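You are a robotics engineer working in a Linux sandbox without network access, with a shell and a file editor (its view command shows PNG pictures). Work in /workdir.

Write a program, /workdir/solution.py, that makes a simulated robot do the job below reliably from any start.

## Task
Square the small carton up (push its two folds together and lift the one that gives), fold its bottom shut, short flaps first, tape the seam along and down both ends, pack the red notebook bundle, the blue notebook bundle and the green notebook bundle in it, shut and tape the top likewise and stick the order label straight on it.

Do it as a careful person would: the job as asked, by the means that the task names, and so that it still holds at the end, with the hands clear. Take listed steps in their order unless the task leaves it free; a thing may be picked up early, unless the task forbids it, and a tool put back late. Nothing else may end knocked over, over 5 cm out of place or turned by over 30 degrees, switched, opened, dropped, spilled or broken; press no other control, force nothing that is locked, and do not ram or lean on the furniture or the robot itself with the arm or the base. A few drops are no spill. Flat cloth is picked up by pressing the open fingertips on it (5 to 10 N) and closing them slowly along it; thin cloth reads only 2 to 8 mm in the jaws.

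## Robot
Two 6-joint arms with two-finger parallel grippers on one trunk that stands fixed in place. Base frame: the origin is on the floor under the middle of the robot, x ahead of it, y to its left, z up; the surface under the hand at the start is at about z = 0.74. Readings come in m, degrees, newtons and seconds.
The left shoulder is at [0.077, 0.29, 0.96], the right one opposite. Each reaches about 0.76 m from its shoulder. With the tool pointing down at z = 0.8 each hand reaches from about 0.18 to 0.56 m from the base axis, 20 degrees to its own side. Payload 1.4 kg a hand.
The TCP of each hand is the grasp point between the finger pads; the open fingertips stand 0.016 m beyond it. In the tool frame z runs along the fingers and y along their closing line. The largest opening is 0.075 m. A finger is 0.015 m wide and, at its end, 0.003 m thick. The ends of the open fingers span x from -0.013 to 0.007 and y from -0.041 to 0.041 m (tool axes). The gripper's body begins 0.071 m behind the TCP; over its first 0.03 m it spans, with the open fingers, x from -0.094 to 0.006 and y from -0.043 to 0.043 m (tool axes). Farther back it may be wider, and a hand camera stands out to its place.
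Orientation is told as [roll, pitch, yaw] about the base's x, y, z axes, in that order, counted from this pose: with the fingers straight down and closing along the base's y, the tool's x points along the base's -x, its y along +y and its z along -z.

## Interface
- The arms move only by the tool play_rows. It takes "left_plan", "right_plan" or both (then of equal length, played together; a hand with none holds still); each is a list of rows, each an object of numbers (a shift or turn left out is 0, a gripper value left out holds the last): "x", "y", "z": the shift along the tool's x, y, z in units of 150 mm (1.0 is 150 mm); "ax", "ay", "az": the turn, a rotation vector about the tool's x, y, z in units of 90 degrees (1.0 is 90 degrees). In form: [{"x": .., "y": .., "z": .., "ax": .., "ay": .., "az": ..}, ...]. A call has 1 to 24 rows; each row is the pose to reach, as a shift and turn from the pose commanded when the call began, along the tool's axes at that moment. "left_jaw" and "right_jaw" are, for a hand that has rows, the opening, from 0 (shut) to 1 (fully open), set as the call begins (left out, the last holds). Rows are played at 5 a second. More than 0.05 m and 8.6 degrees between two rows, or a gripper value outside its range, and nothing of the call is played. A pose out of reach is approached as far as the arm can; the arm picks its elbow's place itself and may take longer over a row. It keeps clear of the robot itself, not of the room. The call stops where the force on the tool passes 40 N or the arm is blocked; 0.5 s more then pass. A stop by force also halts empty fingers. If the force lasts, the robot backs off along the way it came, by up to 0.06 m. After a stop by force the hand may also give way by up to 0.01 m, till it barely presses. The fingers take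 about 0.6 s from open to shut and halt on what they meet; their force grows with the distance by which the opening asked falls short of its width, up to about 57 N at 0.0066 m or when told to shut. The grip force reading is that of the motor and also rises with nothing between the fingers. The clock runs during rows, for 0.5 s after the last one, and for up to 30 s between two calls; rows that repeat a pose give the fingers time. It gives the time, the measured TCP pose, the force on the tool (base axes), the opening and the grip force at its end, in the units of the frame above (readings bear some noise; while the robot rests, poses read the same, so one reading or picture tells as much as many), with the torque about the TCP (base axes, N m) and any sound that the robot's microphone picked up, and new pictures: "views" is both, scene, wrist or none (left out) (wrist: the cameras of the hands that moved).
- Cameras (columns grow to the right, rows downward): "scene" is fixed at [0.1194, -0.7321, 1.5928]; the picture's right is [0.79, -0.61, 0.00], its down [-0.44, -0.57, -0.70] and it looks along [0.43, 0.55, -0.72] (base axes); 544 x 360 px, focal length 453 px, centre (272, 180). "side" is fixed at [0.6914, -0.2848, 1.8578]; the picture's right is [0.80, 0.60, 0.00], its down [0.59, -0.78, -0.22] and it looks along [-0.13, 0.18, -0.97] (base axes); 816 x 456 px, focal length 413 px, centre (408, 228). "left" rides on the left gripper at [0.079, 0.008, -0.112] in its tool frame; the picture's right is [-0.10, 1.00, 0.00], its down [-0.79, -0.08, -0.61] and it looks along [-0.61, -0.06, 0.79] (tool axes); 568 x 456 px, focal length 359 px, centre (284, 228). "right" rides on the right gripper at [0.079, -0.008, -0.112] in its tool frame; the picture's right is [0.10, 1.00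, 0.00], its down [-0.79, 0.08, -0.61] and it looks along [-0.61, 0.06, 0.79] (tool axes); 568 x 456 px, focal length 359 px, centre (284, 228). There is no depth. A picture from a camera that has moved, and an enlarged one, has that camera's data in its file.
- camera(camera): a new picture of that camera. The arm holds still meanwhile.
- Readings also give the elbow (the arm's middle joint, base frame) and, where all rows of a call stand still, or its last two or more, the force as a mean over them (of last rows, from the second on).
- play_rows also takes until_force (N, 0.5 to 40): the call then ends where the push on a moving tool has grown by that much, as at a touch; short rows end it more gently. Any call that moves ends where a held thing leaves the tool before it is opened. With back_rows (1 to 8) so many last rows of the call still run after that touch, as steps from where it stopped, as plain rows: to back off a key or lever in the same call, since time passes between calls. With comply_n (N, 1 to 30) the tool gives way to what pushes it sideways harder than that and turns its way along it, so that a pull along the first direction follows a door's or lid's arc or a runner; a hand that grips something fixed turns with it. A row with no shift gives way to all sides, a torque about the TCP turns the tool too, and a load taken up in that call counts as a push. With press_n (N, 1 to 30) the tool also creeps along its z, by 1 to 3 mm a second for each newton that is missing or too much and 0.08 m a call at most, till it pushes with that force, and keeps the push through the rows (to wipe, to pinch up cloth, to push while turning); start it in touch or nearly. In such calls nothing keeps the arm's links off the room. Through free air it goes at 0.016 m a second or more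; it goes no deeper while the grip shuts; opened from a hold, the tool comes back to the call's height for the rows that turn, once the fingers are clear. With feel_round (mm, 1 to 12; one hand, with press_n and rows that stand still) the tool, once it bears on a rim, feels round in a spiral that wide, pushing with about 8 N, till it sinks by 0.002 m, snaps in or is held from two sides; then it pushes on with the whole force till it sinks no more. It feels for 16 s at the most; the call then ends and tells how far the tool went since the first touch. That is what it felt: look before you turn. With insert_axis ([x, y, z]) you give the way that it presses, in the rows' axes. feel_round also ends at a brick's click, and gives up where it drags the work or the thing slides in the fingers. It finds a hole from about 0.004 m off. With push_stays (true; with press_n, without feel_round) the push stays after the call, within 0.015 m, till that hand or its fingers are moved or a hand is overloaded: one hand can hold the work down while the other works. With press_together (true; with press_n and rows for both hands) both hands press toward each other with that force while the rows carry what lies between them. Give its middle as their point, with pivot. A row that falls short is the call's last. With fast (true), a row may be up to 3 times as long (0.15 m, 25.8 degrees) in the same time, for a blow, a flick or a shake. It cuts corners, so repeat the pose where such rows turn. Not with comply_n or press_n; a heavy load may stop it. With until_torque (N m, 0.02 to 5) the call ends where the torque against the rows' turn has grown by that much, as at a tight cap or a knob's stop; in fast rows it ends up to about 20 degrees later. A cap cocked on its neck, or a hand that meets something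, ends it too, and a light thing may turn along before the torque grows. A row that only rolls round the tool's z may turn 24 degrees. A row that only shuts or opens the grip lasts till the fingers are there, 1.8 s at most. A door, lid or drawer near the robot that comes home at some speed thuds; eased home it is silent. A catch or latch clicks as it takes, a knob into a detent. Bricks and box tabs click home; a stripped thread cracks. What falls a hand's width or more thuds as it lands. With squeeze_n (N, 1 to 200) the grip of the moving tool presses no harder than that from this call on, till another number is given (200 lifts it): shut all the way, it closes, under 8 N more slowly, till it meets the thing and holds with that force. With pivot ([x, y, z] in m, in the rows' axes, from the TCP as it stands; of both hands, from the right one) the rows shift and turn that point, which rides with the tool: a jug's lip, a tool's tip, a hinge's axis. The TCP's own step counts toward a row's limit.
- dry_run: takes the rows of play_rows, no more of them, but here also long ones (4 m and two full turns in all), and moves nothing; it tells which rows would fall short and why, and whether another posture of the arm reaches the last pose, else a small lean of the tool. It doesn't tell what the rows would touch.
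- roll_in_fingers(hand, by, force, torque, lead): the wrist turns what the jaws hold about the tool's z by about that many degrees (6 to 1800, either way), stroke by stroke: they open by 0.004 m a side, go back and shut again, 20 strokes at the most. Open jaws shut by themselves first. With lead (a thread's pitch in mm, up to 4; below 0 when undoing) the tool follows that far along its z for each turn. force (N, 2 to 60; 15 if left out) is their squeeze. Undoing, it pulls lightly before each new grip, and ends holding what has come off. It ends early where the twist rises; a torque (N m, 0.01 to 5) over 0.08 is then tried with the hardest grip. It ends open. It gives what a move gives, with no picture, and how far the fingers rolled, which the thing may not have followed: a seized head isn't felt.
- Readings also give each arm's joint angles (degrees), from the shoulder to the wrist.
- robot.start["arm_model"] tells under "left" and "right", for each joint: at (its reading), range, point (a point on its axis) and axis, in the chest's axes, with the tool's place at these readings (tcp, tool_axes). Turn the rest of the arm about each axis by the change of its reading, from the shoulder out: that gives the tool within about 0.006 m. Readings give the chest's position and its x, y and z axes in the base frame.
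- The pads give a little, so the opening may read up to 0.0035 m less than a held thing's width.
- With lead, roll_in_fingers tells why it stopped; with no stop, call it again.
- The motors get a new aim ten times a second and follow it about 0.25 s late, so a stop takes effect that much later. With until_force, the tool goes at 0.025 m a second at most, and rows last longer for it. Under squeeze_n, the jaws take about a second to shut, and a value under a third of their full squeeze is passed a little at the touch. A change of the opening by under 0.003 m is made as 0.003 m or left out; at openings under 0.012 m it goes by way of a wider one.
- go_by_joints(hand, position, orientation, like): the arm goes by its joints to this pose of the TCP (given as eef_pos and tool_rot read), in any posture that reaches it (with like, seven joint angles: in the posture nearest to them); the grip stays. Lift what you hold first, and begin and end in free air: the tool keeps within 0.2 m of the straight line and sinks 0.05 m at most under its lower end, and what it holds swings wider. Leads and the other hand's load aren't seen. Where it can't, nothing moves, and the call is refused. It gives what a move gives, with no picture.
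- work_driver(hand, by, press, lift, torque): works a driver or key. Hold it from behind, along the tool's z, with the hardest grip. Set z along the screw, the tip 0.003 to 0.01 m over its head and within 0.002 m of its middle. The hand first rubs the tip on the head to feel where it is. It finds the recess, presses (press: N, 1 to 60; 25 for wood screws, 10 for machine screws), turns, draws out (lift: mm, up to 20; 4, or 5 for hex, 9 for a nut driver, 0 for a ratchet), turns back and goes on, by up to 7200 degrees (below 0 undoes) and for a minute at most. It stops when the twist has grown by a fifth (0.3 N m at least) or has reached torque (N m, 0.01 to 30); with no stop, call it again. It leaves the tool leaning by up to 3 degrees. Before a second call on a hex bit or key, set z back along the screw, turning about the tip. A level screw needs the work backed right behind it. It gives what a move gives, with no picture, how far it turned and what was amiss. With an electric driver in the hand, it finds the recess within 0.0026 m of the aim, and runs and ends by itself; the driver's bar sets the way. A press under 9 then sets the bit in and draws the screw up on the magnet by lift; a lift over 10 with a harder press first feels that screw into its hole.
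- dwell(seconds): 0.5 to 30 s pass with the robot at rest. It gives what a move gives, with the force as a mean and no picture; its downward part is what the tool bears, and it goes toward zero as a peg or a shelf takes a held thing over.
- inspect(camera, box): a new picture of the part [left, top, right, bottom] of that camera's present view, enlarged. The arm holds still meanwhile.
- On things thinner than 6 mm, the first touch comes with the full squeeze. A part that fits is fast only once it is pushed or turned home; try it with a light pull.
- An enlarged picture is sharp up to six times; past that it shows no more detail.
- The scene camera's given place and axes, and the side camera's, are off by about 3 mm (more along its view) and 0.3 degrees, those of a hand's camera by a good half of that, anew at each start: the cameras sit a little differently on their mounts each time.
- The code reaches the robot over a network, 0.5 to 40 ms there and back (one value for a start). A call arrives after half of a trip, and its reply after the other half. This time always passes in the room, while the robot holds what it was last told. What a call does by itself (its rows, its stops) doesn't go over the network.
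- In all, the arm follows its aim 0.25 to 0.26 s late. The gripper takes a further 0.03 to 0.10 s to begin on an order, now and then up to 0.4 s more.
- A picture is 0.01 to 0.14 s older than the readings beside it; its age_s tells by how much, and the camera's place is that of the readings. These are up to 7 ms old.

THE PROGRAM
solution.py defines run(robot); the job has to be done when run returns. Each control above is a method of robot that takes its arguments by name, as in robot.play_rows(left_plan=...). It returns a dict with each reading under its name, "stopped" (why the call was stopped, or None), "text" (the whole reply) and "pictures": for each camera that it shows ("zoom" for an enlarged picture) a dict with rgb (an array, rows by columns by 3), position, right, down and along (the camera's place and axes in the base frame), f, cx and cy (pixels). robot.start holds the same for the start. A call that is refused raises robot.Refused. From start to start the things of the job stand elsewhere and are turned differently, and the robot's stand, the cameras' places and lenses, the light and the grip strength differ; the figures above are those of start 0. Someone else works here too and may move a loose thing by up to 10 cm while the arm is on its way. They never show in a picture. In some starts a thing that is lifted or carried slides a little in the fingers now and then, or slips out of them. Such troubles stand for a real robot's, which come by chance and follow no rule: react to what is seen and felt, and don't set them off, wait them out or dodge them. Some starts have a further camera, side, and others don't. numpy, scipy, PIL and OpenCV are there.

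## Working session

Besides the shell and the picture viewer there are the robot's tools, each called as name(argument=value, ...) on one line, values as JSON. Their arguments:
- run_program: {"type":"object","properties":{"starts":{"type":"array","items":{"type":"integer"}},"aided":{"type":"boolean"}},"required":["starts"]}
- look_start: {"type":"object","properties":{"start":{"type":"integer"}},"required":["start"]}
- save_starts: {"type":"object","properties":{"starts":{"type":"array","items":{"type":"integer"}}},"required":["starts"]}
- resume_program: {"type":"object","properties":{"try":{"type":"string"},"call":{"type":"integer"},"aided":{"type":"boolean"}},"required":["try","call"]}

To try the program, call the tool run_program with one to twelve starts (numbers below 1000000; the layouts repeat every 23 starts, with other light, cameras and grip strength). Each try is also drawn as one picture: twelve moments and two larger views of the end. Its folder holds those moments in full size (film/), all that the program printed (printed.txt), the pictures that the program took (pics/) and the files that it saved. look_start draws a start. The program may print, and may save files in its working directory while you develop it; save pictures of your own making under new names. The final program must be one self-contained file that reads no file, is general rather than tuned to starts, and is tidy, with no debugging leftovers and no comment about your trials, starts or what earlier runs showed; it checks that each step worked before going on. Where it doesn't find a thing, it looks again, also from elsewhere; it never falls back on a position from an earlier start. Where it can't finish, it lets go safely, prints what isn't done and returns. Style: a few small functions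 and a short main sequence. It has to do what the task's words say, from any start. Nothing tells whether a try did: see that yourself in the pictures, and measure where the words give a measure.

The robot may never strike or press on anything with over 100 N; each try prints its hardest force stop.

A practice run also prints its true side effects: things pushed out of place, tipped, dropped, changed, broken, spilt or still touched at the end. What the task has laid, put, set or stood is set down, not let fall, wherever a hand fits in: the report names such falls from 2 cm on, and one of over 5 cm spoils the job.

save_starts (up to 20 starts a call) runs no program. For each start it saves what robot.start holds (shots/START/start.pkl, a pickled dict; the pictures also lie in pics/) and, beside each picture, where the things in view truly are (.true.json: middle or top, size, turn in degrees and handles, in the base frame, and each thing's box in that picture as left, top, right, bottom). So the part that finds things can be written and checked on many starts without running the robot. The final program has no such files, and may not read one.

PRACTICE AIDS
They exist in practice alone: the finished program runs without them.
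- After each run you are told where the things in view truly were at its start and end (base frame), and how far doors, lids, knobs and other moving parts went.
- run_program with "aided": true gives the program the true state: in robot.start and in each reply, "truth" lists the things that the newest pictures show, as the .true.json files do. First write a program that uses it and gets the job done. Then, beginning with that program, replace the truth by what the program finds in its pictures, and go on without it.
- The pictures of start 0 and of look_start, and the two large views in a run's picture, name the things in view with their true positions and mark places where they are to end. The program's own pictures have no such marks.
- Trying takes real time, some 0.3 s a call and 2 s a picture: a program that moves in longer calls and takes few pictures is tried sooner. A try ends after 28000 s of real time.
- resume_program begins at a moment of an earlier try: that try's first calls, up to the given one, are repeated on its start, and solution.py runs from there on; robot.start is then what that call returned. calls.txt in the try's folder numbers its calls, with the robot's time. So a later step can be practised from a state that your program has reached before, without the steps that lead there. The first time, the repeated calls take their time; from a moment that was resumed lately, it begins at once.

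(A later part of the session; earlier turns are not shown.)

run_program(starts=[400,401,402,403,404,405,406,407,408,409,410,411])

```text
start 400: the program ran to its end; ended at 1172 s after 769 calls; force stops 0; side effects: none; picture: runs/104_start400/film.png
truly, at the start (base frame, m): small carton middle [0.466, -0.25, 0.742], turned -96.0 degrees; notebook bundle middle [0.414, -0.061, 0.786], turned 62.0 degrees; small carton inside top [0.416, -0.245, 0.823], turned -96.0 degrees; notebook bundle middle [0.405, 0.032, 0.786], turned -90.0 degrees; notebook bundle middle [0.529, 0.142, 0.786], turned 141.0 degrees; order label middle [0.619, -0.046, 0.815], turned -78.0 degrees; small carton left bottom flap middle [0.377, -0.211, 0.748], turned to 0.0 degrees (shut 90.0, open 0.0); small carton front bottom flap middle [0.37, -0.241, 0.742], turned to 0.0 degrees (shut 90.0, open 0.0); small carton left wall middle [0.469, -0.22, 0.748], turned to 2.0 degrees (shut 90.0, open 0.0); small carton back bottom flap middle [0.354, -0.4, 0.751], turned to 0.0 degrees (shut 90.0, open 0.0); small carton right bottom flap middle [0.355, -0.43, 0.745], turned to -0.0 degrees (shut 90.0, open 0.0); small carton left top flap middle [0.561, -0.229, 0.748], turned to 0.0 degrees (shut 90.0, open 0.0); small carton back wall middle [0.45, -0.409, 0.751], turned to 178.0 degrees (shut 90.0, open 0.0); small carton front top flap middle [0.562, -0.259, 0.742], turned to 0.0 degrees (shut 90.0, open 0.0); small carton right wall middle [0.447, -0.439, 0.745], turned to 2.0 degrees (shut 90.0, open 0.0); small carton back top flap middle [0.546, -0.418, 0.751], turned to 0.0 degrees (shut 90.0, open 0.0)
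truly, at the end (base frame, m): small carton middle [0.486, -0.326, 0.797], turned -71.0 degrees; notebook bundle middle [0.426, -0.403, 0.793], turned 108.0 degrees; small carton inside top [0.408, -0.352, 0.748], turned -71.0 degrees; notebook bundle middle [0.404, -0.352, 0.79], turned -69.0 degrees; notebook bundle middle [0.387, -0.302, 0.793], turned 108.0 degrees; order label middle [0.433, -0.343, 0.855], turned -163.0 degrees; small carton back top flap middle [0.371, -0.369, 0.853], turned to 90.1 degrees (shut 90.0, open 0.0); small carton right top flap middle [0.431, -0.422, 0.849], turned to 89.8 degrees (shut 90.0, open 0.0); small carton front top flap middle [0.447, -0.339, 0.853], turned to 90.1 degrees (shut 90.0, open 0.0); small carton back wall middle [0.332, -0.382, 0.797], turned to 91.6 degrees (shut 90.0, open 0.0); small carton left top flap middle [0.387, -0.286, 0.849], turned to 89.8 degrees (shut 90.0, open 0.0); small carton right wall middle [0.445, -0.46, 0.797], turned to 88.4 degrees (shut 90.0, open 0.0); small carton back bottom flap middle [0.371, -0.369, 0.742], turned to 90.0 degrees (shut 90.0, open 0.0); small carton left wall middle [0.373, -0.248, 0.797], turned to 88.4 degrees (shut 90.0, open 0.0); small carton front bottom flap middle [0.447, -0.339, 0.742], turned to 90.0 degrees (shut 90.0, open 0.0); small carton left bottom flap middle [0.387, -0.286, 0.745], turned to 89.7 degrees (shut 90.0, open 0.0)
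truly, parts that move: small carton left bottom flap turns from 90 (shut) to 0 (open) degrees: 0 at the start, -0.8 to 119.3 on the way, 89.7 at the end; small carton front bottom flap turns from 90 (shut) to 0 (open) degrees: 0 at the start, -0.1 to 90.3 on the way, 90 at the end; small carton left wall turns from 90 (shut) to 0 (open) degrees: 2 at the start, 2 to 135 on the way, 88.4 at the end; small carton back bottom flap turns from 90 (shut) to 0 (open) degrees: 0 at the start, -0.2 to 90.3 on the way, 90 at the end; small carton right bottom flap turns from 90 (shut) to 0 (open) degrees: -0 at the start, -0.1 to 115.5 on the way, 89.7 at the end; small carton left top flap turns from 90 (shut) to 0 (open) degrees: 0 at the start, -1.3 to 95.6 on the way, 89.8 at the end; small carton back wall turns from 90 (shut) to 0 (open) degrees: 178 at the start, 45 to 178 on the way, 91.6 at the end; small carton front top flap turns from 90 (shut) to 0 (open) degrees: 0 at the start, 0 to 90.3 on the way, 90.1 at the end
The carton is packed, taped and labelled.

start 401: the program ran to its end; ended at 1076 s after 693 calls; force stops 0; side effects: none; picture: runs/104_start401/film.png
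truly, at the start (base frame, m): small carton middle [0.405, -0.08, 0.742], turned -93.0 degrees; notebook bundle middle [0.444, 0.116, 0.786], turned -144.0 degrees; small carton inside top [0.355, -0.078, 0.823], turned -93.0 degrees; notebook bundle middle [0.373, 0.278, 0.786], turned 148.0 degrees; notebook bundle middle [0.512, 0.34, 0.786], turned 164.0 degrees; order label middle [0.628, 0.189, 0.815], turned -105.0 degrees; small carton left bottom flap middle [0.314, -0.045, 0.748], turned to 0.0 degrees (shut 90.0, open 0.0); small carton front bottom flap middle [0.309, -0.075, 0.742], turned to 0.0 degrees (shut 90.0, open 0.0); small carton left wall middle [0.406, -0.05, 0.748], turned to 2.0 degrees (shut 90.0, open 0.0); small carton back bottom flap middle [0.301, -0.235, 0.751], turned to 0.0 degrees (shut 90.0, open 0.0); small carton left top flap middle [0.499, -0.054, 0.748], turned to 0.0 degrees (shut 90.0, open 0.0); small carton back wall middle [0.397, -0.24, 0.751], turned to 178.0 degrees (shut 90.0, open 0.0); small carton front top flap middle [0.501, -0.084, 0.742], turned to 0.0 degrees (shut 90.0, open 0.0); small carton back top flap middle [0.494, -0.244, 0.751], turned to 0.0 degrees (shut 90.0, open 0.0); label feeder middle [0.653, 0.182, 0.777], turned -105.0 degrees
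truly, at the end (base frame, m): small carton middle [0.494, -0.228, 0.797], turned -79.0 degrees; notebook bundle middle [0.422, -0.296, 0.793], turned -80.0 degrees; small carton inside top [0.414, -0.244, 0.748], turned -79.0 degrees; notebook bundle middle [0.411, -0.245, 0.79], turned 104.0 degrees; notebook bundle middle [0.401, -0.191, 0.793], turned 101.0 degrees; order label middle [0.444, -0.241, 0.855], turned -169.0 degrees; small carton right top flap middle [0.428, -0.316, 0.849], turned to 89.9 degrees (shut 90.0, open 0.0); small carton back top flap middle [0.375, -0.256, 0.853], turned to 90.2 degrees (shut 90.0, open 0.0); small carton right wall middle [0.437, -0.356, 0.797], turned to 88.3 degrees (shut 90.0, open 0.0); small carton back wall middle [0.335, -0.264, 0.797], turned to 91.7 degrees (shut 90.0, open 0.0); small carton front top flap middle [0.455, -0.236, 0.853], turned to 90.2 degrees (shut 90.0, open 0.0); small carton left top flap middle [0.402, -0.176, 0.849], turned to 89.9 degrees (shut 90.0, open 0.0); small carton back bottom flap middle [0.375, -0.256, 0.742], turned to 90.0 degrees (shut 90.0, open 0.0); red tape gun middle [0.555, -0.454, 0.769], turned 9.0 degrees; small carton front bottom flap middle [0.455, -0.236, 0.742], turned to 90.0 degrees (shut 90.0, open 0.0); small carton left wall middle [0.392, -0.136, 0.797], turned to 88.3 degrees (shut 90.0, open 0.0)
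truly, parts that move: small carton left bottom flap turns from 90 (shut) to 0 (open) degrees: 0 at the start, 0 to 117 on the way, 89.7 at the end; small carton front bottom flap turns from 90 (shut) to 0 (open) degrees: 0 at the start, 0 to 90.3 on the way, 90 at the end; small carton left wall turns from 90 (shut) to 0 (open) degrees: 2 at the start, 2 to 135 on the way, 88.3 at the end; small carton back bottom flap turns from 90 (shut) to 0 (open) degrees: 0 at the start, 0 to 90.3 on the way, 90 at the end; small carton left top flap turns from 90 (shut) to 0 (open) degrees: 0 at the start, 0 to 95.6 on the way, 89.9 at the end; small carton back wall turns from 90 (shut) to 0 (open) degrees: 178 at the start, 45 to 178 on the way, 91.7 at the end; small carton front top flap turns from 90 (shut) to 0 (open) degrees: 0 at the start, -1.3 to 90.3 on the way, 90.2 at the end; small carton back top flap turns from 90 (shut) to 0 (open) degrees: 0 at the start, -5.2 to 90.3 on the way, 90.2 at the end
The carton is packed, taped and labelled.

start 402: the program ran to its end; ended at 1035 s after 656 calls; force stops 0; side effects: none; picture: runs/104_start402/film.png
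truly, at the start (base frame, m): small carton middle [0.381, -0.064, 0.742], turned -76.0 degrees; notebook bundle middle [0.402, 0.173, 0.786], turned 180.0 degrees; small carton inside top [0.333, -0.076, 0.823], turned -76.0 degrees; notebook bundle middle [0.354, 0.381, 0.786], turned -167.0 degrees; notebook bundle middle [0.509, 0.358, 0.786], turned -87.0 degrees; order label middle [0.538, 0.211, 0.815], turned -115.0 degrees; small carton left bottom flap middle [0.284, -0.058, 0.748], turned to 0.0 degrees (shut 90.0, open 0.0); small carton front bottom flap middle [0.287, -0.088, 0.742], turned to 0.0 degrees (shut 90.0, open 0.0); small carton left wall middle [0.373, -0.035, 0.748], turned to 2.0 degrees (shut 90.0, open 0.0); small carton back bottom flap middle [0.326, -0.243, 0.751], turned to 0.0 degrees (shut 90.0, open 0.0); small carton left top flap middle [0.463, -0.013, 0.748], turned to 0.0 degrees (shut 90.0, open 0.0); small carton front top flap middle [0.474, -0.041, 0.742], turned to 0.0 degrees (shut 90.0, open 0.0); small carton back wall middle [0.42, -0.219, 0.751], turned to 178.0 degrees (shut 90.0, open 0.0); small carton right bottom flap middle [0.337, -0.271, 0.745], turned to -0.0 degrees (shut 90.0, open 0.0); label feeder middle [0.562, 0.199, 0.777], turned -115.0 degrees; small carton right wall middle [0.427, -0.249, 0.745], turned to 2.0 degrees (shut 90.0, open 0.0)
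truly, at the end (base frame, m): small carton middle [0.496, -0.225, 0.797], turned -79.0 degrees; notebook bundle middle [0.421, -0.292, 0.793], turned -81.0 degrees; small carton inside top [0.415, -0.241, 0.748], turned -79.0 degrees; notebook bundle middle [0.409, -0.239, 0.79], turned 99.0 degrees; notebook bundle middle [0.399, -0.185, 0.793], turned -81.0 degrees; order label middle [0.444, -0.239, 0.855], turned -171.0 degrees; small carton right top flap middle [0.428, -0.313, 0.849], turned to 89.9 degrees (shut 90.0, open 0.0); small carton back top flap middle [0.375, -0.252, 0.853], turned to 90.2 degrees (shut 90.0, open 0.0); small carton right wall middle [0.436, -0.353, 0.797], turned to 88.4 degrees (shut 90.0, open 0.0); small carton back wall middle [0.336, -0.26, 0.797], turned to 91.6 degrees (shut 90.0, open 0.0); small carton front top flap middle [0.456, -0.233, 0.853], turned to 90.2 degrees (shut 90.0, open 0.0); red tape gun middle [0.468, -0.487, 0.769], turned 12.0 degrees; small carton left top flap middle [0.403, -0.172, 0.849], turned to 89.9 degrees (shut 90.0, open 0.0); label feeder middle [0.562, 0.199, 0.777], turned -115.0 degrees; small carton back bottom flap middle [0.375, -0.252, 0.742], turned to 90.0 degrees (shut 90.0, open 0.0); small carton front bottom flap middle [0.456, -0.233, 0.742], turned to 90.0 degrees (shut 90.0, open 0.0)
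truly, parts that move: small carton left bottom flap turns from 90 (shut) to 0 (open) degrees: 0 at the start, 0 to 115.4 on the way, 89.7 at the end; small carton front bottom flap turns from 90 (shut) to 0 (open) degrees: 0 at the start, 0 to 90.3 on the way, 90 at the end; small carton left wall turns from 90 (shut) to 0 (open) degrees: 2 at the start, 2 to 135 on the way, 88.4 at the end; small carton back bottom flap turns from 90 (shut) to 0 (open) degrees: 0 at the start, 0 to 90.3 on the way, 90 at the end; small carton left top flap turns from 90 (shut) to 0 (open) degrees: 0 at the start, -1.1 to 95.7 on the way, 89.9 at the end; small carton front top flap turns from 90 (shut) to 0 (open) degrees: 0 at the start, -1 to 90.3 on the way, 90.2 at the end; small carton back wall turns from 90 (shut) to 0 (open) degrees: 178 at the start, 45 to 178 on the way, 91.6 at the end; small carton right bottom flap turns from 90 (shut) to 0 (open) degrees: -0 at the start, -0 to 113.4 on the way, 89.7 at the end
The carton is packed, taped and labelled.

start 403: the program ran to its end; ended at 1074 s after 700 calls; force stops 0; side effects: none; picture: runs/104_start403/film.png
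truly, at the start (base frame, m): small carton middle [0.536, -0.178, 0.742], turned -89.0 degrees; notebook bundle middle [0.382, 0.005, 0.786], turned -102.0 degrees; small carton inside top [0.487, -0.179, 0.823], turned -89.0 degrees; notebook bundle middle [0.506, 0.082, 0.786], turned -162.0 degrees; notebook bundle middle [0.45, 0.294, 0.786], turned -147.0 degrees; order label middle [0.637, 0.086, 0.815], turned -83.0 degrees; small carton left bottom flap middle [0.443, -0.15, 0.748], turned to 0.0 degrees (shut 90.0, open 0.0); small carton front bottom flap middle [0.44, -0.18, 0.742], turned to 0.0 degrees (shut 90.0, open 0.0); small carton left wall middle [0.536, -0.148, 0.748], turned to 2.0 degrees (shut 90.0, open 0.0); small carton back bottom flap middle [0.442, -0.34, 0.751], turned to 0.0 degrees (shut 90.0, open 0.0); small carton back wall middle [0.539, -0.338, 0.751], turned to 178.0 degrees (shut 90.0, open 0.0); small carton left top flap middle [0.628, -0.147, 0.748], turned to 0.0 degrees (shut 90.0, open 0.0); small carton front top flap middle [0.633, -0.177, 0.742], turned to 0.0 degrees (shut 90.0, open 0.0)
truly, at the end (base frame, m): small carton middle [0.493, -0.227, 0.797], turned -79.0 degrees; notebook bundle middle [0.425, -0.299, 0.793], turned -79.0 degrees; notebook bundle middle [0.411, -0.245, 0.79], turned -76.0 degrees; notebook bundle middle [0.396, -0.19, 0.793], turned -79.0 degrees; order label middle [0.446, -0.239, 0.855], turned -170.0 degrees; small carton right top flap middle [0.426, -0.316, 0.849], turned to 89.9 degrees (shut 90.0, open 0.0); small carton back top flap middle [0.373, -0.256, 0.853], turned to 90.2 degrees (shut 90.0, open 0.0); small carton right wall middle [0.435, -0.355, 0.797], turned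 to 88.4 degrees (shut 90.0, open 0.0); small carton back wall middle [0.333, -0.264, 0.797], turned to 91.6 degrees (shut 90.0, open 0.0); small carton front top flap middle [0.453, -0.235, 0.853], turned to 90.2 degrees (shut 90.0, open 0.0); small carton left top flap middle [0.4, -0.176, 0.849], turned to 89.9 degrees (shut 90.0, open 0.0); small carton back bottom flap middle [0.373, -0.256, 0.742], turned to 90.0 degrees (shut 90.0, open 0.0); red tape gun middle [0.541, -0.579, 0.769], turned 27.0 degrees; small carton front bottom flap middle [0.453, -0.235, 0.742], turned to 90.0 degrees (shut 90.0, open 0.0); small carton left wall middle [0.391, -0.136, 0.797], turned to 88.4 degrees (shut 90.0, open 0.0); small carton left bottom flap middle [0.4, -0.176, 0.745], turned to 89.7 degrees (shut 90.0, open 0.0)
truly, parts that move: small carton left bottom flap turns from 90 (shut) to 0 (open) degrees: 0 at the start, 0 to 119.8 on the way, 89.7 at the end; small carton front bottom flap turns from 90 (shut) to 0 (open) degrees: 0 at the start, 0 to 90.3 on the way, 90 at the end; small carton left wall turns from 90 (shut) to 0 (open) degrees: 2 at the start, 2 to 135 on the way, 88.4 at the end; small carton back bottom flap turns from 90 (shut) to 0 (open) degrees: 0 at the start, 0 to 90.3 on the way, 90 at the end; small carton back wall turns from 90 (shut) to 0 (open) degrees: 178 at the start, 45 to 178 on the way, 91.6 at the end; small carton left top flap turns from 90 (shut) to 0 (open) degrees: 0 at the start, 0 to 95.6 on the way, 89.9 at the end; small carton front top flap turns from 90 (shut) to 0 (open) degrees: 0 at the start, -1 to 90.3 on the way, 90.2 at the end; small carton back top flap turns from 90 (shut) to 0 (open) degrees: 0 at the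 start, -4.5 to 90.3 on the way, 90.2 at the end
The carton is packed, taped and labelled.

start 404: the program ran to its end; ended at 1117 s after 723 calls; force stops 0; side effects: none; picture: runs/104_start404/film.png
truly, at the start (base frame, m): notebook bundle middle [0.404, -0.04, 0.786], turned 101.0 degrees; small carton inside top [0.517, -0.233, 0.823], turned -118.0 degrees; notebook bundle middle [0.381, 0.168, 0.786], turned 29.0 degrees; notebook bundle middle [0.56, 0.165, 0.786], turned 116.0 degrees; order label middle [0.586, -0.006, 0.815], turned -63.0 degrees; small carton front bottom flap middle [0.476, -0.211, 0.742], turned to 0.0 degrees (shut 90.0, open 0.0); small carton left bottom flap middle [0.493, -0.186, 0.748], turned to 0.0 degrees (shut 90.0, open 0.0); small carton back bottom flap middle [0.401, -0.352, 0.751], turned to 0.0 degrees (shut 90.0, open 0.0); small carton right bottom flap middle [0.39, -0.381, 0.745], turned to -0.0 degrees (shut 90.0, open 0.0); small carton left wall middle [0.575, -0.229, 0.748], turned to 2.0 degrees (shut 90.0, open 0.0); small carton back wall middle [0.486, -0.397, 0.751], turned to 178.0 degrees (shut 90.0, open 0.0); small carton right wall middle [0.472, -0.424, 0.745], turned to 2.0 degrees (shut 90.0, open 0.0); label feeder middle [0.61, 0.005, 0.777], turned -63.0 degrees
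truly, at the end (base frame, m): small carton middle [0.486, -0.314, 0.797], turned -76.0 degrees; notebook bundle middle [0.419, -0.384, 0.793], turned 105.0 degrees; small carton inside top [0.406, -0.334, 0.748], turned -76.0 degrees; notebook bundle middle [0.406, -0.331, 0.79], turned 106.0 degrees; notebook bundle middle [0.392, -0.278, 0.793], turned 105.0 degrees; order label middle [0.441, -0.32, 0.855], turned -165.0 degrees; small carton back top flap middle [0.368, -0.348, 0.853], turned to 90.2 degrees (shut 90.0, open 0.0); small carton right top flap middle [0.424, -0.405, 0.849], turned to 89.9 degrees (shut 90.0, open 0.0); small carton front top flap middle [0.446, -0.324, 0.853], turned to 90.2 degrees (shut 90.0, open 0.0); small carton back wall middle [0.328, -0.359, 0.797], turned to 91.6 degrees (shut 90.0, open 0.0); small carton right wall middle [0.435, -0.445, 0.797], turned to 88.4 degrees (shut 90.0, open 0.0); small carton left top flap middle [0.39, -0.267, 0.849], turned to 89.9 degrees (shut 90.0, open 0.0); small carton back bottom flap middle [0.368, -0.348, 0.742], turned to 90.0 degrees (shut 90.0, open 0.0); small carton left wall middle [0.379, -0.228, 0.797], turned to 88.4 degrees (shut 90.0, open 0.0); parts bin middle [0.27, 0.54, 1.093], turned 0.0 degrees; small carton front bottom flap middle [0.446, -0.324, 0.742], turned to 90.0 degrees (shut 90.0, open 0.0)
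truly, parts that move: small carton front bottom flap turns from 90 (shut) to 0 (open) degrees: 0 at the start, -0.1 to 90.3 on the way, 90 at the end; small carton left bottom flap turns from 90 (shut) to 0 (open) degrees: 0 at the start, -0.6 to 116.5 on the way, 89.7 at the end; small carton back bottom flap turns from 90 (shut) to 0 (open) degrees: 0 at the start, 0 to 90.3 on the way, 90 at the end; small carton right bottom flap turns from 90 (shut) to 0 (open) degrees: -0 at the start, -0 to 118.7 on the way, 89.7 at the end; small carton left wall turns from 90 (shut) to 0 (open) degrees: 2 at the start, 2 to 135 on the way, 88.4 at the end; small carton back wall turns from 90 (shut) to 0 (open) degrees: 178 at the start, 45 to 178 on the way, 91.6 at the end; small carton right wall turns from 90 (shut) to 0 (open) degrees: 2 at the start, 2 to 135 on the way, 88.4 at the end; small carton back top flap turns from 90 (shut) to 0 (open) degrees: 0 at the start, -4.2 to 90.3 on the way, 90.2 at the end
The carton is packed, taped and labelled.

start 405: the program ran to its end; ended at 1100 s after 710 calls; force stops 0; side effects: none; picture: runs/104_start405/film.png
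truly, at the start (base frame, m): small carton middle [0.506, -0.133, 0.742], turned -69.0 degrees; notebook bundle middle [0.481, 0.057, 0.786], turned -80.0 degrees; small carton inside top [0.46, -0.15, 0.823], turned -69.0 degrees; notebook bundle middle [0.51, 0.155, 0.786], turned -96.0 degrees; notebook bundle middle [0.504, 0.302, 0.786], turned 67.0 degrees; order label middle [0.777, 0.134, 0.815], turned -112.0 degrees; small carton left bottom flap middle [0.409, -0.137, 0.748], turned to 0.0 degrees (shut 90.0, open 0.0); small carton front bottom flap middle [0.416, -0.167, 0.742], turned to 0.0 degrees (shut 90.0, open 0.0); small carton left wall middle [0.495, -0.104, 0.748], turned to 2.0 degrees (shut 90.0, open 0.0); small carton back bottom flap middle [0.473, -0.316, 0.751], turned to 0.0 degrees (shut 90.0, open 0.0); small carton left top flap middle [0.582, -0.072, 0.748], turned to 0.0 degrees (shut 90.0, open 0.0); small carton front top flap middle [0.596, -0.098, 0.742], turned to 0.0 degrees (shut 90.0, open 0.0); small carton back wall middle [0.563, -0.282, 0.751], turned to 178.0 degrees (shut 90.0, open 0.0)
truly, at the end (base frame, m): small carton middle [0.555, -0.221, 0.797], turned -75.0 degrees; notebook bundle middle [0.491, -0.296, 0.793], turned -76.0 degrees; small carton inside top [0.476, -0.242, 0.748], turned -75.0 degrees; notebook bundle middle [0.473, -0.243, 0.79], turned -72.0 degrees; notebook bundle middle [0.459, -0.191, 0.793], turned 104.0 degrees; order label middle [0.509, -0.241, 0.855], turned -165.0 degrees; small carton right top flap middle [0.494, -0.314, 0.849], turned to 89.9 degrees (shut 90.0, open 0.0); small carton back top flap middle [0.437, -0.258, 0.853], turned to 90.2 degrees (shut 90.0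, open 0.0); small carton back wall middle [0.398, -0.268, 0.797], turned to 91.6 degrees (shut 90.0, open 0.0); small carton right wall middle [0.506, -0.353, 0.797], turned to 88.4 degrees (shut 90.0, open 0.0); small carton front top flap middle [0.515, -0.232, 0.853], turned to 90.2 degrees (shut 90.0, open 0.0); small carton left top flap middle [0.459, -0.176, 0.849], turned to 89.9 degrees (shut 90.0, open 0.0); small carton back bottom flap middle [0.437, -0.258, 0.742], turned to 90.0 degrees (shut 90.0, open 0.0); small carton left wall middle [0.447, -0.137, 0.797], turned to 88.4 degrees (shut 90.0, open 0.0); small carton front bottom flap middle [0.515, -0.232, 0.742], turned to 90.0 degrees (shut 90.0, open 0.0); small carton left bottom flap middle [0.459, -0.176, 0.745], turned to 89.7 degrees (shut 90.0, open 0.0)
truly, parts that move: small carton left bottom flap turns from 90 (shut) to 0 (open) degrees: 0 at the start, 0 to 118 on the way, 89.7 at the end; small carton front bottom flap turns from 90 (shut) to 0 (open) degrees: 0 at the start, 0 to 90.3 on the way, 90 at the end; small carton left wall turns from 90 (shut) to 0 (open) degrees: 2 at the start, 2 to 135 on the way, 88.4 at the end; small carton back bottom flap turns from 90 (shut) to 0 (open) degrees: 0 at the start, 0 to 90.3 on the way, 90 at the end; small carton left top flap turns from 90 (shut) to 0 (open) degrees: 0 at the start, -0.4 to 95.5 on the way, 89.9 at the end; small carton front top flap turns from 90 (shut) to 0 (open) degrees: 0 at the start, -1.2 to 90.3 on the way, 90.2 at the end; small carton back wall turns from 90 (shut) to 0 (open) degrees: 178 at the start, 45 to 178 on the way, 91.6 at the end; small carton back top flap turns from 90 (shut) to 0 (open)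 degrees: 0 at the start, -5.6 to 90.3 on the way, 90.2 at the end
The carton is packed, taped and labelled.

start 406: the program ran to its end; ended at 1085 s after 706 calls; force stops 0; side effects: notebook bundle was let fall 2 cm into its place; picture: runs/104_start406/film.png
truly, at the start (base frame, m): small carton middle [0.435, -0.195, 0.742], turned -90.0 degrees; notebook bundle middle [0.399, -0.031, 0.786], turned 77.0 degrees; small carton inside top [0.385, -0.195, 0.823], turned -90.0 degrees; notebook bundle middle [0.405, 0.082, 0.786], turned -90.0 degrees; notebook bundle middle [0.377, 0.184, 0.786], turned 104.0 degrees; order label middle [0.59, 0.05, 0.815], turned -90.0 degrees; small carton left bottom flap middle [0.343, -0.165, 0.748], turned to 0.0 degrees (shut 90.0, open 0.0); small carton front bottom flap middle [0.339, -0.195, 0.742], turned to 0.0 degrees (shut 90.0, open 0.0); small carton left wall middle [0.435, -0.165, 0.748], turned to 2.0 degrees (shut 90.0, open 0.0); small carton back bottom flap middle [0.339, -0.355, 0.751], turned to 0.0 degrees (shut 90.0, open 0.0); small carton left top flap middle [0.527, -0.165, 0.748], turned to 0.0 degrees (shut 90.0, open 0.0); small carton front top flap middle [0.531, -0.195, 0.742], turned to 0.0 degrees (shut 90.0, open 0.0); small carton back wall middle [0.435, -0.355, 0.751], turned to 178.0 degrees (shut 90.0, open 0.0); small carton right bottom flap middle [0.342, -0.385, 0.745], turned to -0.0 degrees (shut 90.0, open 0.0); small carton right wall middle [0.435, -0.385, 0.745], turned to 2.0 degrees (shut 90.0, open 0.0); small carton back top flap middle [0.531, -0.355, 0.751], turned to 0.0 degrees (shut 90.0, open 0.0)
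truly, at the end (base frame, m): small carton middle [0.495, -0.22, 0.797], turned -76.0 degrees; notebook bundle middle [0.429, -0.293, 0.793], turned 102.0 degrees; small carton inside top [0.416, -0.239, 0.748], turned -76.0 degrees; notebook bundle middle [0.413, -0.239, 0.79], turned -78.0 degrees; notebook bundle middle [0.409, -0.195, 0.793], turned 102.0 degrees; order label middle [0.442, -0.237, 0.855], turned -168.0 degrees; small carton right top flap middle [0.432, -0.311, 0.849], turned to 89.8 degrees (shut 90.0, open 0.0); small carton back top flap middle [0.376, -0.253, 0.853], turned to 90.1 degrees (shut 90.0, open 0.0); small carton right wall middle [0.442, -0.35, 0.797], turned to 88.5 degrees (shut 90.0, open 0.0); small carton back wall middle [0.337, -0.263, 0.797], turned to 91.5 degrees (shut 90.0, open 0.0); small carton front top flap middle [0.455, -0.23, 0.853], turned to 90.1 degrees (shut 90.0, open 0.0); small carton left top flap middle [0.4, -0.172, 0.849], turned to 89.8 degrees (shut 90.0, open 0.0); red tape gun middle [0.463, -0.61, 0.769], turned 12.0 degrees; small carton back bottom flap middle [0.376, -0.253, 0.742], turned to 90.0 degrees (shut 90.0, open 0.0); parts bin middle [0.22, 0.59, 1.093], turned 0.0 degrees; small carton front bottom flap middle [0.455, -0.23, 0.742], turned to 90.0 degrees (shut 90.0, open 0.0)
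truly, parts that move: small carton left bottom flap turns from 90 (shut) to 0 (open) degrees: 0 at the start, 0 to 115.6 on the way, 89.7 at the end; small carton front bottom flap turns from 90 (shut) to 0 (open) degrees: 0 at the start, 0 to 90.3 on the way, 90 at the end; small carton left wall turns from 90 (shut) to 0 (open) degrees: 2 at the start, 2 to 135 on the way, 88.5 at the end; small carton back bottom flap turns from 90 (shut) to 0 (open) degrees: 0 at the start, 0 to 90.3 on the way, 90 at the end; small carton left top flap turns from 90 (shut) to 0 (open) degrees: 0 at the start, 0 to 95.5 on the way, 89.8 at the end; small carton front top flap turns from 90 (shut) to 0 (open) degrees: 0 at the start, -0.4 to 90.3 on the way, 90.1 at the end; small carton back wall turns from 90 (shut) to 0 (open) degrees: 178 at the start, 45 to 178 on the way, 91.5 at the end; small carton right bottom flap turns from 90 (shut) to 0 (open) degrees: -0 at the start, -0.1 to 115.9 on the way, 89.7 at the end
The carton is packed, taped and labelled.

start 407: the program ran to its end; ended at 1100 s after 718 calls; force stops 0; side effects: none; picture: runs/104_start407/film.png
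truly, at the start (base frame, m): small carton middle [0.5, -0.195, 0.742], turned -122.0 degrees; notebook bundle middle [0.428, 0.045, 0.786], turned -137.0 degrees; small carton inside top [0.458, -0.169, 0.823], turned -122.0 degrees; notebook bundle middle [0.328, 0.266, 0.786], turned 31.0 degrees; notebook bundle middle [0.54, 0.195, 0.786], turned -73.0 degrees; order label middle [0.587, 0.069, 0.815], turned -84.0 degrees; small carton front bottom flap middle [0.419, -0.144, 0.742], turned to 0.0 degrees (shut 90.0, open 0.0); small carton left bottom flap middle [0.438, -0.121, 0.748], turned to 0.0 degrees (shut 90.0, open 0.0); small carton back bottom flap middle [0.334, -0.28, 0.751], turned to 0.0 degrees (shut 90.0, open 0.0); small carton left wall middle [0.516, -0.17, 0.748], turned to 2.0 degrees (shut 90.0, open 0.0); small carton back wall middle [0.416, -0.331, 0.751], turned to 178.0 degrees (shut 90.0, open 0.0); small carton left top flap middle [0.595, -0.219, 0.748], turned to 0.0 degrees (shut 90.0, open 0.0); small carton front top flap middle [0.582, -0.246, 0.742], turned to 0.0 degrees (shut 90.0, open 0.0); label feeder middle [0.613, 0.072, 0.777], turned -84.0 degrees; small carton back top flap middle [0.497, -0.382, 0.751], turned to 0.0 degrees (shut 90.0, open 0.0)
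truly, at the end (base frame, m): small carton middle [0.493, -0.227, 0.797], turned -80.0 degrees; notebook bundle middle [0.422, -0.292, 0.793], turned -81.0 degrees; small carton inside top [0.412, -0.241, 0.748], turned -80.0 degrees; notebook bundle middle [0.41, -0.238, 0.79], turned 101.0 degrees; notebook bundle middle [0.397, -0.188, 0.793], turned -81.0 degrees; order label middle [0.437, -0.237, 0.855], turned -171.0 degrees; small carton right top flap middle [0.424, -0.314, 0.849], turned to 89.9 degrees (shut 90.0, open 0.0); small carton back top flap middle [0.373, -0.253, 0.853], turned to 90.2 degrees (shut 90.0, open 0.0); small carton right wall middle [0.432, -0.353, 0.797], turned to 88.4 degrees (shut 90.0, open 0.0); small carton back wall middle [0.333, -0.26, 0.797], turned to 91.6 degrees (shut 90.0, open 0.0); small carton front top flap middle [0.453, -0.234, 0.853], turned to 90.2 degrees (shut 90.0, open 0.0); red tape gun middle [0.437, -0.56, 0.769], turned 11.0 degrees; small carton left top flap middle [0.401, -0.173, 0.849], turned to 89.9 degrees (shut 90.0, open 0.0); small carton back bottom flap middle [0.373, -0.253, 0.742], turned to 90.0 degrees (shut 90.0, open 0.0); small carton front bottom flap middle [0.453, -0.234, 0.742], turned to 90.0 degrees (shut 90.0, open 0.0); small carton left wall middle [0.393, -0.133, 0.797], turned to 88.4 degrees (shut 90.0, open 0.0)
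truly, parts that move: small carton front bottom flap turns from 90 (shut) to 0 (open) degrees: 0 at the start, 0 to 90.3 on the way, 90 at the end; small carton left bottom flap turns from 90 (shut) to 0 (open) degrees: 0 at the start, 0 to 117.7 on the way, 89.7 at the end; small carton back bottom flap turns from 90 (shut) to 0 (open) degrees: 0 at the start, 0 to 90.3 on the way, 90 at the end; small carton left wall turns from 90 (shut) to 0 (open) degrees: 2 at the start, 2 to 135 on the way, 88.4 at the end; small carton back wall turns from 90 (shut) to 0 (open) degrees: 178 at the start, 45 to 178 on the way, 91.6 at the end; small carton left top flap turns from 90 (shut) to 0 (open) degrees: 0 at the start, -0.3 to 95.6 on the way, 89.9 at the end; small carton front top flap turns from 90 (shut) to 0 (open) degrees: 0 at the start, -0.2 to 90.3 on the way, 90.2 at the end; small carton back top flap turns from 90 (shut) to 0 (open) degrees: 0 at the start, -5.5 to 90.3 on the way, 90.2 at the end
The carton is packed, taped and labelled.

start 408: the program ran to its end; ended at 1127 s after 733 calls; force stops 0; side effects: none; picture: runs/104_start408/film.png
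truly, at the start (base frame, m): small carton middle [0.524, -0.185, 0.742], turned -90.0 degrees; notebook bundle middle [0.514, -0.004, 0.786], turned 71.0 degrees; small carton inside top [0.475, -0.185, 0.823], turned -90.0 degrees; notebook bundle middle [0.384, 0.102, 0.786], turned -72.0 degrees; notebook bundle middle [0.603, 0.188, 0.786], turned -73.0 degrees; order label middle [0.666, 0.021, 0.815], turned -73.0 degrees; small carton left bottom flap middle [0.432, -0.154, 0.748], turned to 0.0 degrees (shut 90.0, open 0.0); small carton front bottom flap middle [0.428, -0.185, 0.742], turned to 0.0 degrees (shut 90.0, open 0.0); small carton back bottom flap middle [0.428, -0.344, 0.751], turned to 0.0 degrees (shut 90.0, open 0.0); small carton left wall middle [0.524, -0.155, 0.748], turned to 2.0 degrees (shut 90.0, open 0.0); small carton right bottom flap middle [0.431, -0.375, 0.745], turned to -0.0 degrees (shut 90.0, open 0.0); small carton back wall middle [0.524, -0.345, 0.751], turned to 178.0 degrees (shut 90.0, open 0.0); small carton right wall middle [0.524, -0.375, 0.745], turned to 2.0 degrees (shut 90.0, open 0.0); small carton left top flap middle [0.617, -0.155, 0.748], turned to 0.0 degrees (shut 90.0, open 0.0); small carton front top flap middle [0.62, -0.185, 0.742], turned to 0.0 degrees (shut 90.0, open 0.0); small carton back top flap middle [0.62, -0.345, 0.751], turned to 0.0 degrees (shut 90.0, open 0.0)
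truly, at the end (base frame, m): small carton middle [0.488, -0.272, 0.797], turned -77.0 degrees; notebook bundle middle [0.428, -0.345, 0.793], turned 104.0 degrees; small carton inside top [0.409, -0.291, 0.748], turned -77.0 degrees; notebook bundle middle [0.401, -0.293, 0.79], turned -72.0 degrees; notebook bundle middle [0.382, -0.24, 0.793], turned -73.0 degrees; order label middle [0.45, -0.283, 0.855], turned -167.0 degrees; small carton right top flap middle [0.425, -0.362, 0.849], turned to 90.0 degrees (shut 90.0, open 0.0); small carton back top flap middle [0.37, -0.304, 0.853], turned to 90.2 degrees (shut 90.0, open 0.0); small carton right wall middle [0.435, -0.402, 0.797], turned to 88.4 degrees (shut 90.0, open 0.0); small carton back wall middle [0.33, -0.314, 0.797], turned to 91.6 degrees (shut 90.0, open 0.0); small carton front top flap middle [0.449, -0.281, 0.853], turned to 90.2 degrees (shut 90.0, open 0.0); small carton left top flap middle [0.394, -0.223, 0.849], turned to 90.0 degrees (shut 90.0, open 0.0); small carton back bottom flap middle [0.37, -0.304, 0.742], turned to 90.0 degrees (shut 90.0, open 0.0); small carton front bottom flap middle [0.449, -0.281, 0.742], turned to 90.0 degrees (shut 90.0, open 0.0); small carton left wall middle [0.383, -0.184, 0.797], turned to 88.4 degrees (shut 90.0, open 0.0); red tape gun middle [0.528, -0.582, 0.769], turned -4.0 degrees
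truly, parts that move: small carton left bottom flap turns from 90 (shut) to 0 (open) degrees: 0 at the start, -0.3 to 117.5 on the way, 89.7 at the end; small carton front bottom flap turns from 90 (shut) to 0 (open) degrees: 0 at the start, -0.2 to 90.3 on the way, 90 at the end; small carton back bottom flap turns from 90 (shut) to 0 (open) degrees: 0 at the start, 0 to 90.3 on the way, 90 at the end; small carton left wall turns from 90 (shut) to 0 (open) degrees: 2 at the start, 2 to 135 on the way, 88.4 at the end; small carton right bottom flap turns from 90 (shut) to 0 (open) degrees: -0 at the start, -0.1 to 116.9 on the way, 89.7 at the end; small carton back wall turns from 90 (shut) to 0 (open) degrees: 178 at the start, 45 to 178 on the way, 91.6 at the end; small carton right wall turns from 90 (shut) to 0 (open) degrees: 2 at the start, 2 to 135 on the way, 88.4 at the end; small carton left top flap turns from 90 (shut) to 0 (open) degrees: 0 at the start, 0 to 95.7 on the way, 90 at the end
The carton is packed, taped and labelled.

start 409: the program ran to its end; ended at 1221 s after 791 calls; force stops 0; side effects: none; picture: runs/104_start409/film.png
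truly, at the start (base frame, m): small carton middle [0.37, -0.079, 0.742], turned -97.0 degrees; notebook bundle middle [0.525, 0.337, 0.786], turned -83.0 degrees; small carton inside top [0.32, -0.073, 0.823], turned -97.0 degrees; notebook bundle middle [0.405, 0.162, 0.786], turned -46.0 degrees; notebook bundle middle [0.361, 0.327, 0.786], turned -76.0 degrees; order label middle [0.625, 0.206, 0.815], turned -98.0 degrees; small carton left bottom flap middle [0.281, -0.038, 0.748], turned to 0.0 degrees (shut 90.0, open 0.0); small carton front bottom flap middle [0.274, -0.068, 0.742], turned to 0.0 degrees (shut 90.0, open 0.0); small carton left wall middle [0.373, -0.049, 0.748], turned to 2.0 degrees (shut 90.0, open 0.0); small carton left top flap middle [0.465, -0.06, 0.748], turned to 0.0 degrees (shut 90.0, open 0.0); small carton back bottom flap middle [0.255, -0.227, 0.751], turned to 0.0 degrees (shut 90.0, open 0.0); small carton front top flap middle [0.465, -0.09, 0.742], turned to 0.0 degrees (shut 90.0, open 0.0); small carton back wall middle [0.351, -0.238, 0.751], turned to 178.0 degrees (shut 90.0, open 0.0); small carton right bottom flap middle [0.256, -0.257, 0.745], turned to -0.0 degrees (shut 90.0, open 0.0); small carton right wall middle [0.348, -0.268, 0.745], turned to 2.0 degrees (shut 90.0, open 0.0); small carton back top flap middle [0.447, -0.249, 0.751], turned to 0.0 degrees (shut 90.0, open 0.0)
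truly, at the end (base frame, m): small carton middle [0.496, -0.225, 0.797], turned -78.0 degrees; notebook bundle middle [0.421, -0.296, 0.793], turned -79.0 degrees; small carton inside top [0.416, -0.242, 0.748], turned -78.0 degrees; notebook bundle middle [0.408, -0.243, 0.79], turned -76.0 degrees; notebook bundle middle [0.399, -0.192, 0.793], turned -80.0 degrees; order label middle [0.439, -0.238, 0.855], turned -170.0 degrees; small carton right top flap middle [0.43, -0.314, 0.849], turned to 89.9 degrees (shut 90.0, open 0.0); small carton back top flap middle [0.376, -0.255, 0.853], turned to 90.2 degrees (shut 90.0, open 0.0); small carton right wall middle [0.439, -0.354, 0.797], turned to 88.4 degrees (shut 90.0, open 0.0); small carton back wall middle [0.336, -0.263, 0.797], turned to 91.6 degrees (shut 90.0, open 0.0); small carton front top flap middle [0.456, -0.234, 0.853], turned to 90.2 degrees (shut 90.0, open 0.0); small carton left top flap middle [0.402, -0.174, 0.849], turned to 89.9 degrees (shut 90.0, open 0.0); red tape gun middle [0.513, -0.411, 0.769], turned 11.0 degrees; small carton back bottom flap middle [0.376, -0.255, 0.742], turned to 90.0 degrees (shut 90.0, open 0.0); small carton front bottom flap middle [0.456, -0.234, 0.742], turned to 90.0 degrees (shut 90.0, open 0.0); small carton left wall middle [0.393, -0.135, 0.797], turned to 88.4 degrees (shut 90.0, open 0.0)
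truly, parts that move: small carton left bottom flap turns from 90 (shut) to 0 (open) degrees: 0 at the start, 0 to 114.8 on the way, 89.7 at the end; small carton front bottom flap turns from 90 (shut) to 0 (open) degrees: 0 at the start, 0 to 90.3 on the way, 90 at the end; small carton left wall turns from 90 (shut) to 0 (open) degrees: 2 at the start, 2 to 135 on the way, 88.4 at the end; small carton left top flap turns from 90 (shut) to 0 (open) degrees: 0 at the start, -1.2 to 95.5 on the way, 89.9 at the end; small carton back bottom flap turns from 90 (shut) to 0 (open) degrees: 0 at the start, 0 to 90.3 on the way, 90 at the end; small carton front top flap turns from 90 (shut) to 0 (open) degrees: 0 at the start, -1.4 to 90.3 on the way, 90.2 at the end; small carton back wall turns from 90 (shut) to 0 (open) degrees: 178 at the start, 45 to 178 on the way, 91.6 at the end; small carton right bottom flap turns from 90 (shut) to 0 (open) degrees: -0 at the start, -0 to 114.4 on the way, 89.7 at the end
The carton is packed, taped and labelled.

start 410: the program ran to its end; ended at 1088 s after 702 calls; force stops 0; side effects: none; picture: runs/104_start410/film.png
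truly, at the start (base frame, m): small carton middle [0.502, -0.051, 0.742], turned -90.0 degrees; notebook bundle middle [0.347, 0.089, 0.786], turned -71.0 degrees; small carton inside top [0.452, -0.051, 0.823], turned -90.0 degrees; notebook bundle middle [0.343, 0.173, 0.786], turned -87.0 degrees; notebook bundle middle [0.404, 0.319, 0.786], turned -28.0 degrees; order label middle [0.575, 0.16, 0.815], turned -84.0 degrees; small carton front bottom flap middle [0.406, -0.051, 0.742], turned to 0.0 degrees (shut 90.0, open 0.0); small carton left bottom flap middle [0.409, -0.021, 0.748], turned to 0.0 degrees (shut 90.0, open 0.0); small carton back bottom flap middle [0.407, -0.211, 0.751], turned to 0.0 degrees (shut 90.0, open 0.0); small carton left wall middle [0.502, -0.021, 0.748], turned to 2.0 degrees (shut 90.0, open 0.0); small carton back wall middle [0.503, -0.211, 0.751], turned to 178.0 degrees (shut 90.0, open 0.0); small carton left top flap middle [0.594, -0.02, 0.748], turned to 0.0 degrees (shut 90.0, open 0.0); small carton front top flap middle [0.598, -0.05, 0.742], turned to 0.0 degrees (shut 90.0, open 0.0); small carton back top flap middle [0.599, -0.21, 0.751], turned to 0.0 degrees (shut 90.0, open 0.0); label feeder middle [0.601, 0.163, 0.777], turned -84.0 degrees
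truly, at the end (base frame, m): small carton middle [0.491, -0.225, 0.797], turned -78.0 degrees; notebook bundle middle [0.42, -0.293, 0.793], turned -79.0 degrees; small carton inside top [0.411, -0.242, 0.748], turned -78.0 degrees; notebook bundle middle [0.404, -0.242, 0.79], turned -76.0 degrees; notebook bundle middle [0.394, -0.187, 0.793], turned -79.0 degrees; order label middle [0.438, -0.237, 0.855], turned -169.0 degrees; small carton right top flap middle [0.425, -0.314, 0.849], turned to 89.7 degrees (shut 90.0, open 0.0); small carton back top flap middle [0.372, -0.254, 0.853], turned to 90.0 degrees (shut 90.0, open 0.0); small carton right wall middle [0.434, -0.353, 0.797], turned to 88.3 degrees (shut 90.0, open 0.0); small carton back wall middle [0.332, -0.263, 0.797], turned to 91.7 degrees (shut 90.0, open 0.0); small carton front top flap middle [0.451, -0.233, 0.853], turned to 89.9 degrees (shut 90.0, open 0.0); red tape gun middle [0.461, -0.455, 0.769], turned 20.0 degrees; small carton left top flap middle [0.398, -0.174, 0.849], turned to 89.7 degrees (shut 90.0, open 0.0); small carton back bottom flap middle [0.372, -0.254, 0.742], turned to 90.0 degrees (shut 90.0, open 0.0); small carton front bottom flap middle [0.451, -0.233, 0.742], turned to 90.0 degrees (shut 90.0, open 0.0); label feeder middle [0.601, 0.163, 0.777], turned -84.0 degrees
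truly, parts that move: small carton front bottom flap turns from 90 (shut) to 0 (open) degrees: 0 at the start, -0.3 to 90.3 on the way, 90 at the end; small carton left bottom flap turns from 90 (shut) to 0 (open) degrees: 0 at the start, 0 to 118.2 on the way, 89.7 at the end; small carton back bottom flap turns from 90 (shut) to 0 (open) degrees: 0 at the start, -0.2 to 90.3 on the way, 90 at the end; small carton left wall turns from 90 (shut) to 0 (open) degrees: 2 at the start, 2 to 135 on the way, 88.3 at the end; small carton back wall turns from 90 (shut) to 0 (open) degrees: 178 at the start, 45 to 178 on the way, 91.7 at the end; small carton left top flap turns from 90 (shut) to 0 (open) degrees: 0 at the start, -0.4 to 95.7 on the way, 89.7 at the end; small carton front top flap turns from 90 (shut) to 0 (open) degrees: 0 at the start, 0 to 90.3 on the way, 89.9 at the end; small carton back top flap turns from 90 (shut) to 0 (open) degrees: 0 at the start, -2.7 to 90.3 on the way, 90 at the end
The carton is packed, taped and labelled.

start 411: the program ran to its end; ended at 1041 s after 665 calls; force stops 0; side effects: none; picture: runs/104_start411/film.png
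truly, at the start (base frame, m): small carton middle [0.485, -0.095, 0.742], turned -90.0 degrees; notebook bundle middle [0.404, 0.153, 0.786], turned 47.0 degrees; small carton inside top [0.435, -0.095, 0.823], turned -90.0 degrees; notebook bundle middle [0.385, 0.306, 0.786], turned -21.0 degrees; notebook bundle middle [0.503, 0.339, 0.786], turned 178.0 degrees; order label middle [0.64, 0.15, 0.815], turned -90.0 degrees; small carton left bottom flap middle [0.393, -0.065, 0.748], turned to 0.0 degrees (shut 90.0, open 0.0); small carton front bottom flap middle [0.389, -0.095, 0.742], turned to 0.0 degrees (shut 90.0, open 0.0); small carton back bottom flap middle [0.389, -0.255, 0.751], turned to 0.0 degrees (shut 90.0, open 0.0); small carton left wall middle [0.485, -0.065, 0.748], turned to 2.0 degrees (shut 90.0, open 0.0); small carton back wall middle [0.485, -0.255, 0.751], turned to 178.0 degrees (shut 90.0, open 0.0); small carton left top flap middle [0.577, -0.065, 0.748], turned to 0.0 degrees (shut 90.0, open 0.0); small carton front top flap middle [0.581, -0.095, 0.742], turned to 0.0 degrees (shut 90.0, open 0.0); small carton back top flap middle [0.581, -0.255, 0.751], turned to 0.0 degrees (shut 90.0, open 0.0); label feeder middle [0.666, 0.15, 0.777], turned -90.0 degrees
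truly, at the end (base frame, m): small carton middle [0.494, -0.226, 0.797], turned -79.0 degrees; notebook bundle middle [0.419, -0.292, 0.793], turned 98.0 degrees; notebook bundle middle [0.407, -0.239, 0.79], turned -80.0 degrees; notebook bundle middle [0.397, -0.186, 0.793], turned 99.0 degrees; order label middle [0.44, -0.242, 0.855], turned -168.0 degrees; small carton right top flap middle [0.427, -0.314, 0.849], turned to 89.9 degrees (shut 90.0, open 0.0); small carton back top flap middle [0.374, -0.253, 0.853], turned to 90.2 degrees (shut 90.0, open 0.0); small carton right wall middle [0.436, -0.353, 0.797], turned to 88.4 degrees (shut 90.0, open 0.0); small carton back wall middle [0.334, -0.261, 0.797], turned to 91.6 degrees (shut 90.0, open 0.0); small carton front top flap middle [0.454, -0.234, 0.853], turned to 90.2 degrees (shut 90.0, open 0.0); small carton left top flap middle [0.402, -0.173, 0.849], turned to 89.9 degrees (shut 90.0, open 0.0); red tape gun middle [0.517, -0.513, 0.769], turned 10.0 degrees; small carton back bottom flap middle [0.374, -0.253, 0.742], turned to 90.0 degrees (shut 90.0, open 0.0); small carton front bottom flap middle [0.454, -0.234, 0.742], turned to 90.0 degrees (shut 90.0, open 0.0); small carton left wall middle [0.393, -0.134, 0.797], turned to 88.4 degrees (shut 90.0, open 0.0); small carton left bottom flap middle [0.402, -0.173, 0.745], turned to 89.7 degrees (shut 90.0, open 0.0)
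truly, parts that move: small carton left bottom flap turns from 90 (shut) to 0 (open) degrees: 0 at the start, 0 to 114.8 on the way, 89.7 at the end; small carton front bottom flap turns from 90 (shut) to 0 (open) degrees: 0 at the start, -0.1 to 90.3 on the way, 90 at the end; small carton back bottom flap turns from 90 (shut) to 0 (open) degrees: 0 at the start, -0.1 to 90.3 on the way, 90 at the end; small carton left wall turns from 90 (shut) to 0 (open) degrees: 2 at the start, 2 to 135 on the way, 88.4 at the end; small carton back wall turns from 90 (shut) to 0 (open) degrees: 178 at the start, 45 to 178 on the way, 91.6 at the end; small carton left top flap turns from 90 (shut) to 0 (open) degrees: 0 at the start, -1.1 to 95.7 on the way, 89.9 at the end; small carton front top flap turns from 90 (shut) to 0 (open) degrees: 0 at the start, -0.4 to 90.3 on the way, 90.2 at the end; small carton back top flap turns from 90 (shut) to 0 (open) degrees: 0 at the start, -3.8 to 90.3 on the way, 90.2 at the end
The carton is packed, taped and labelled.
```

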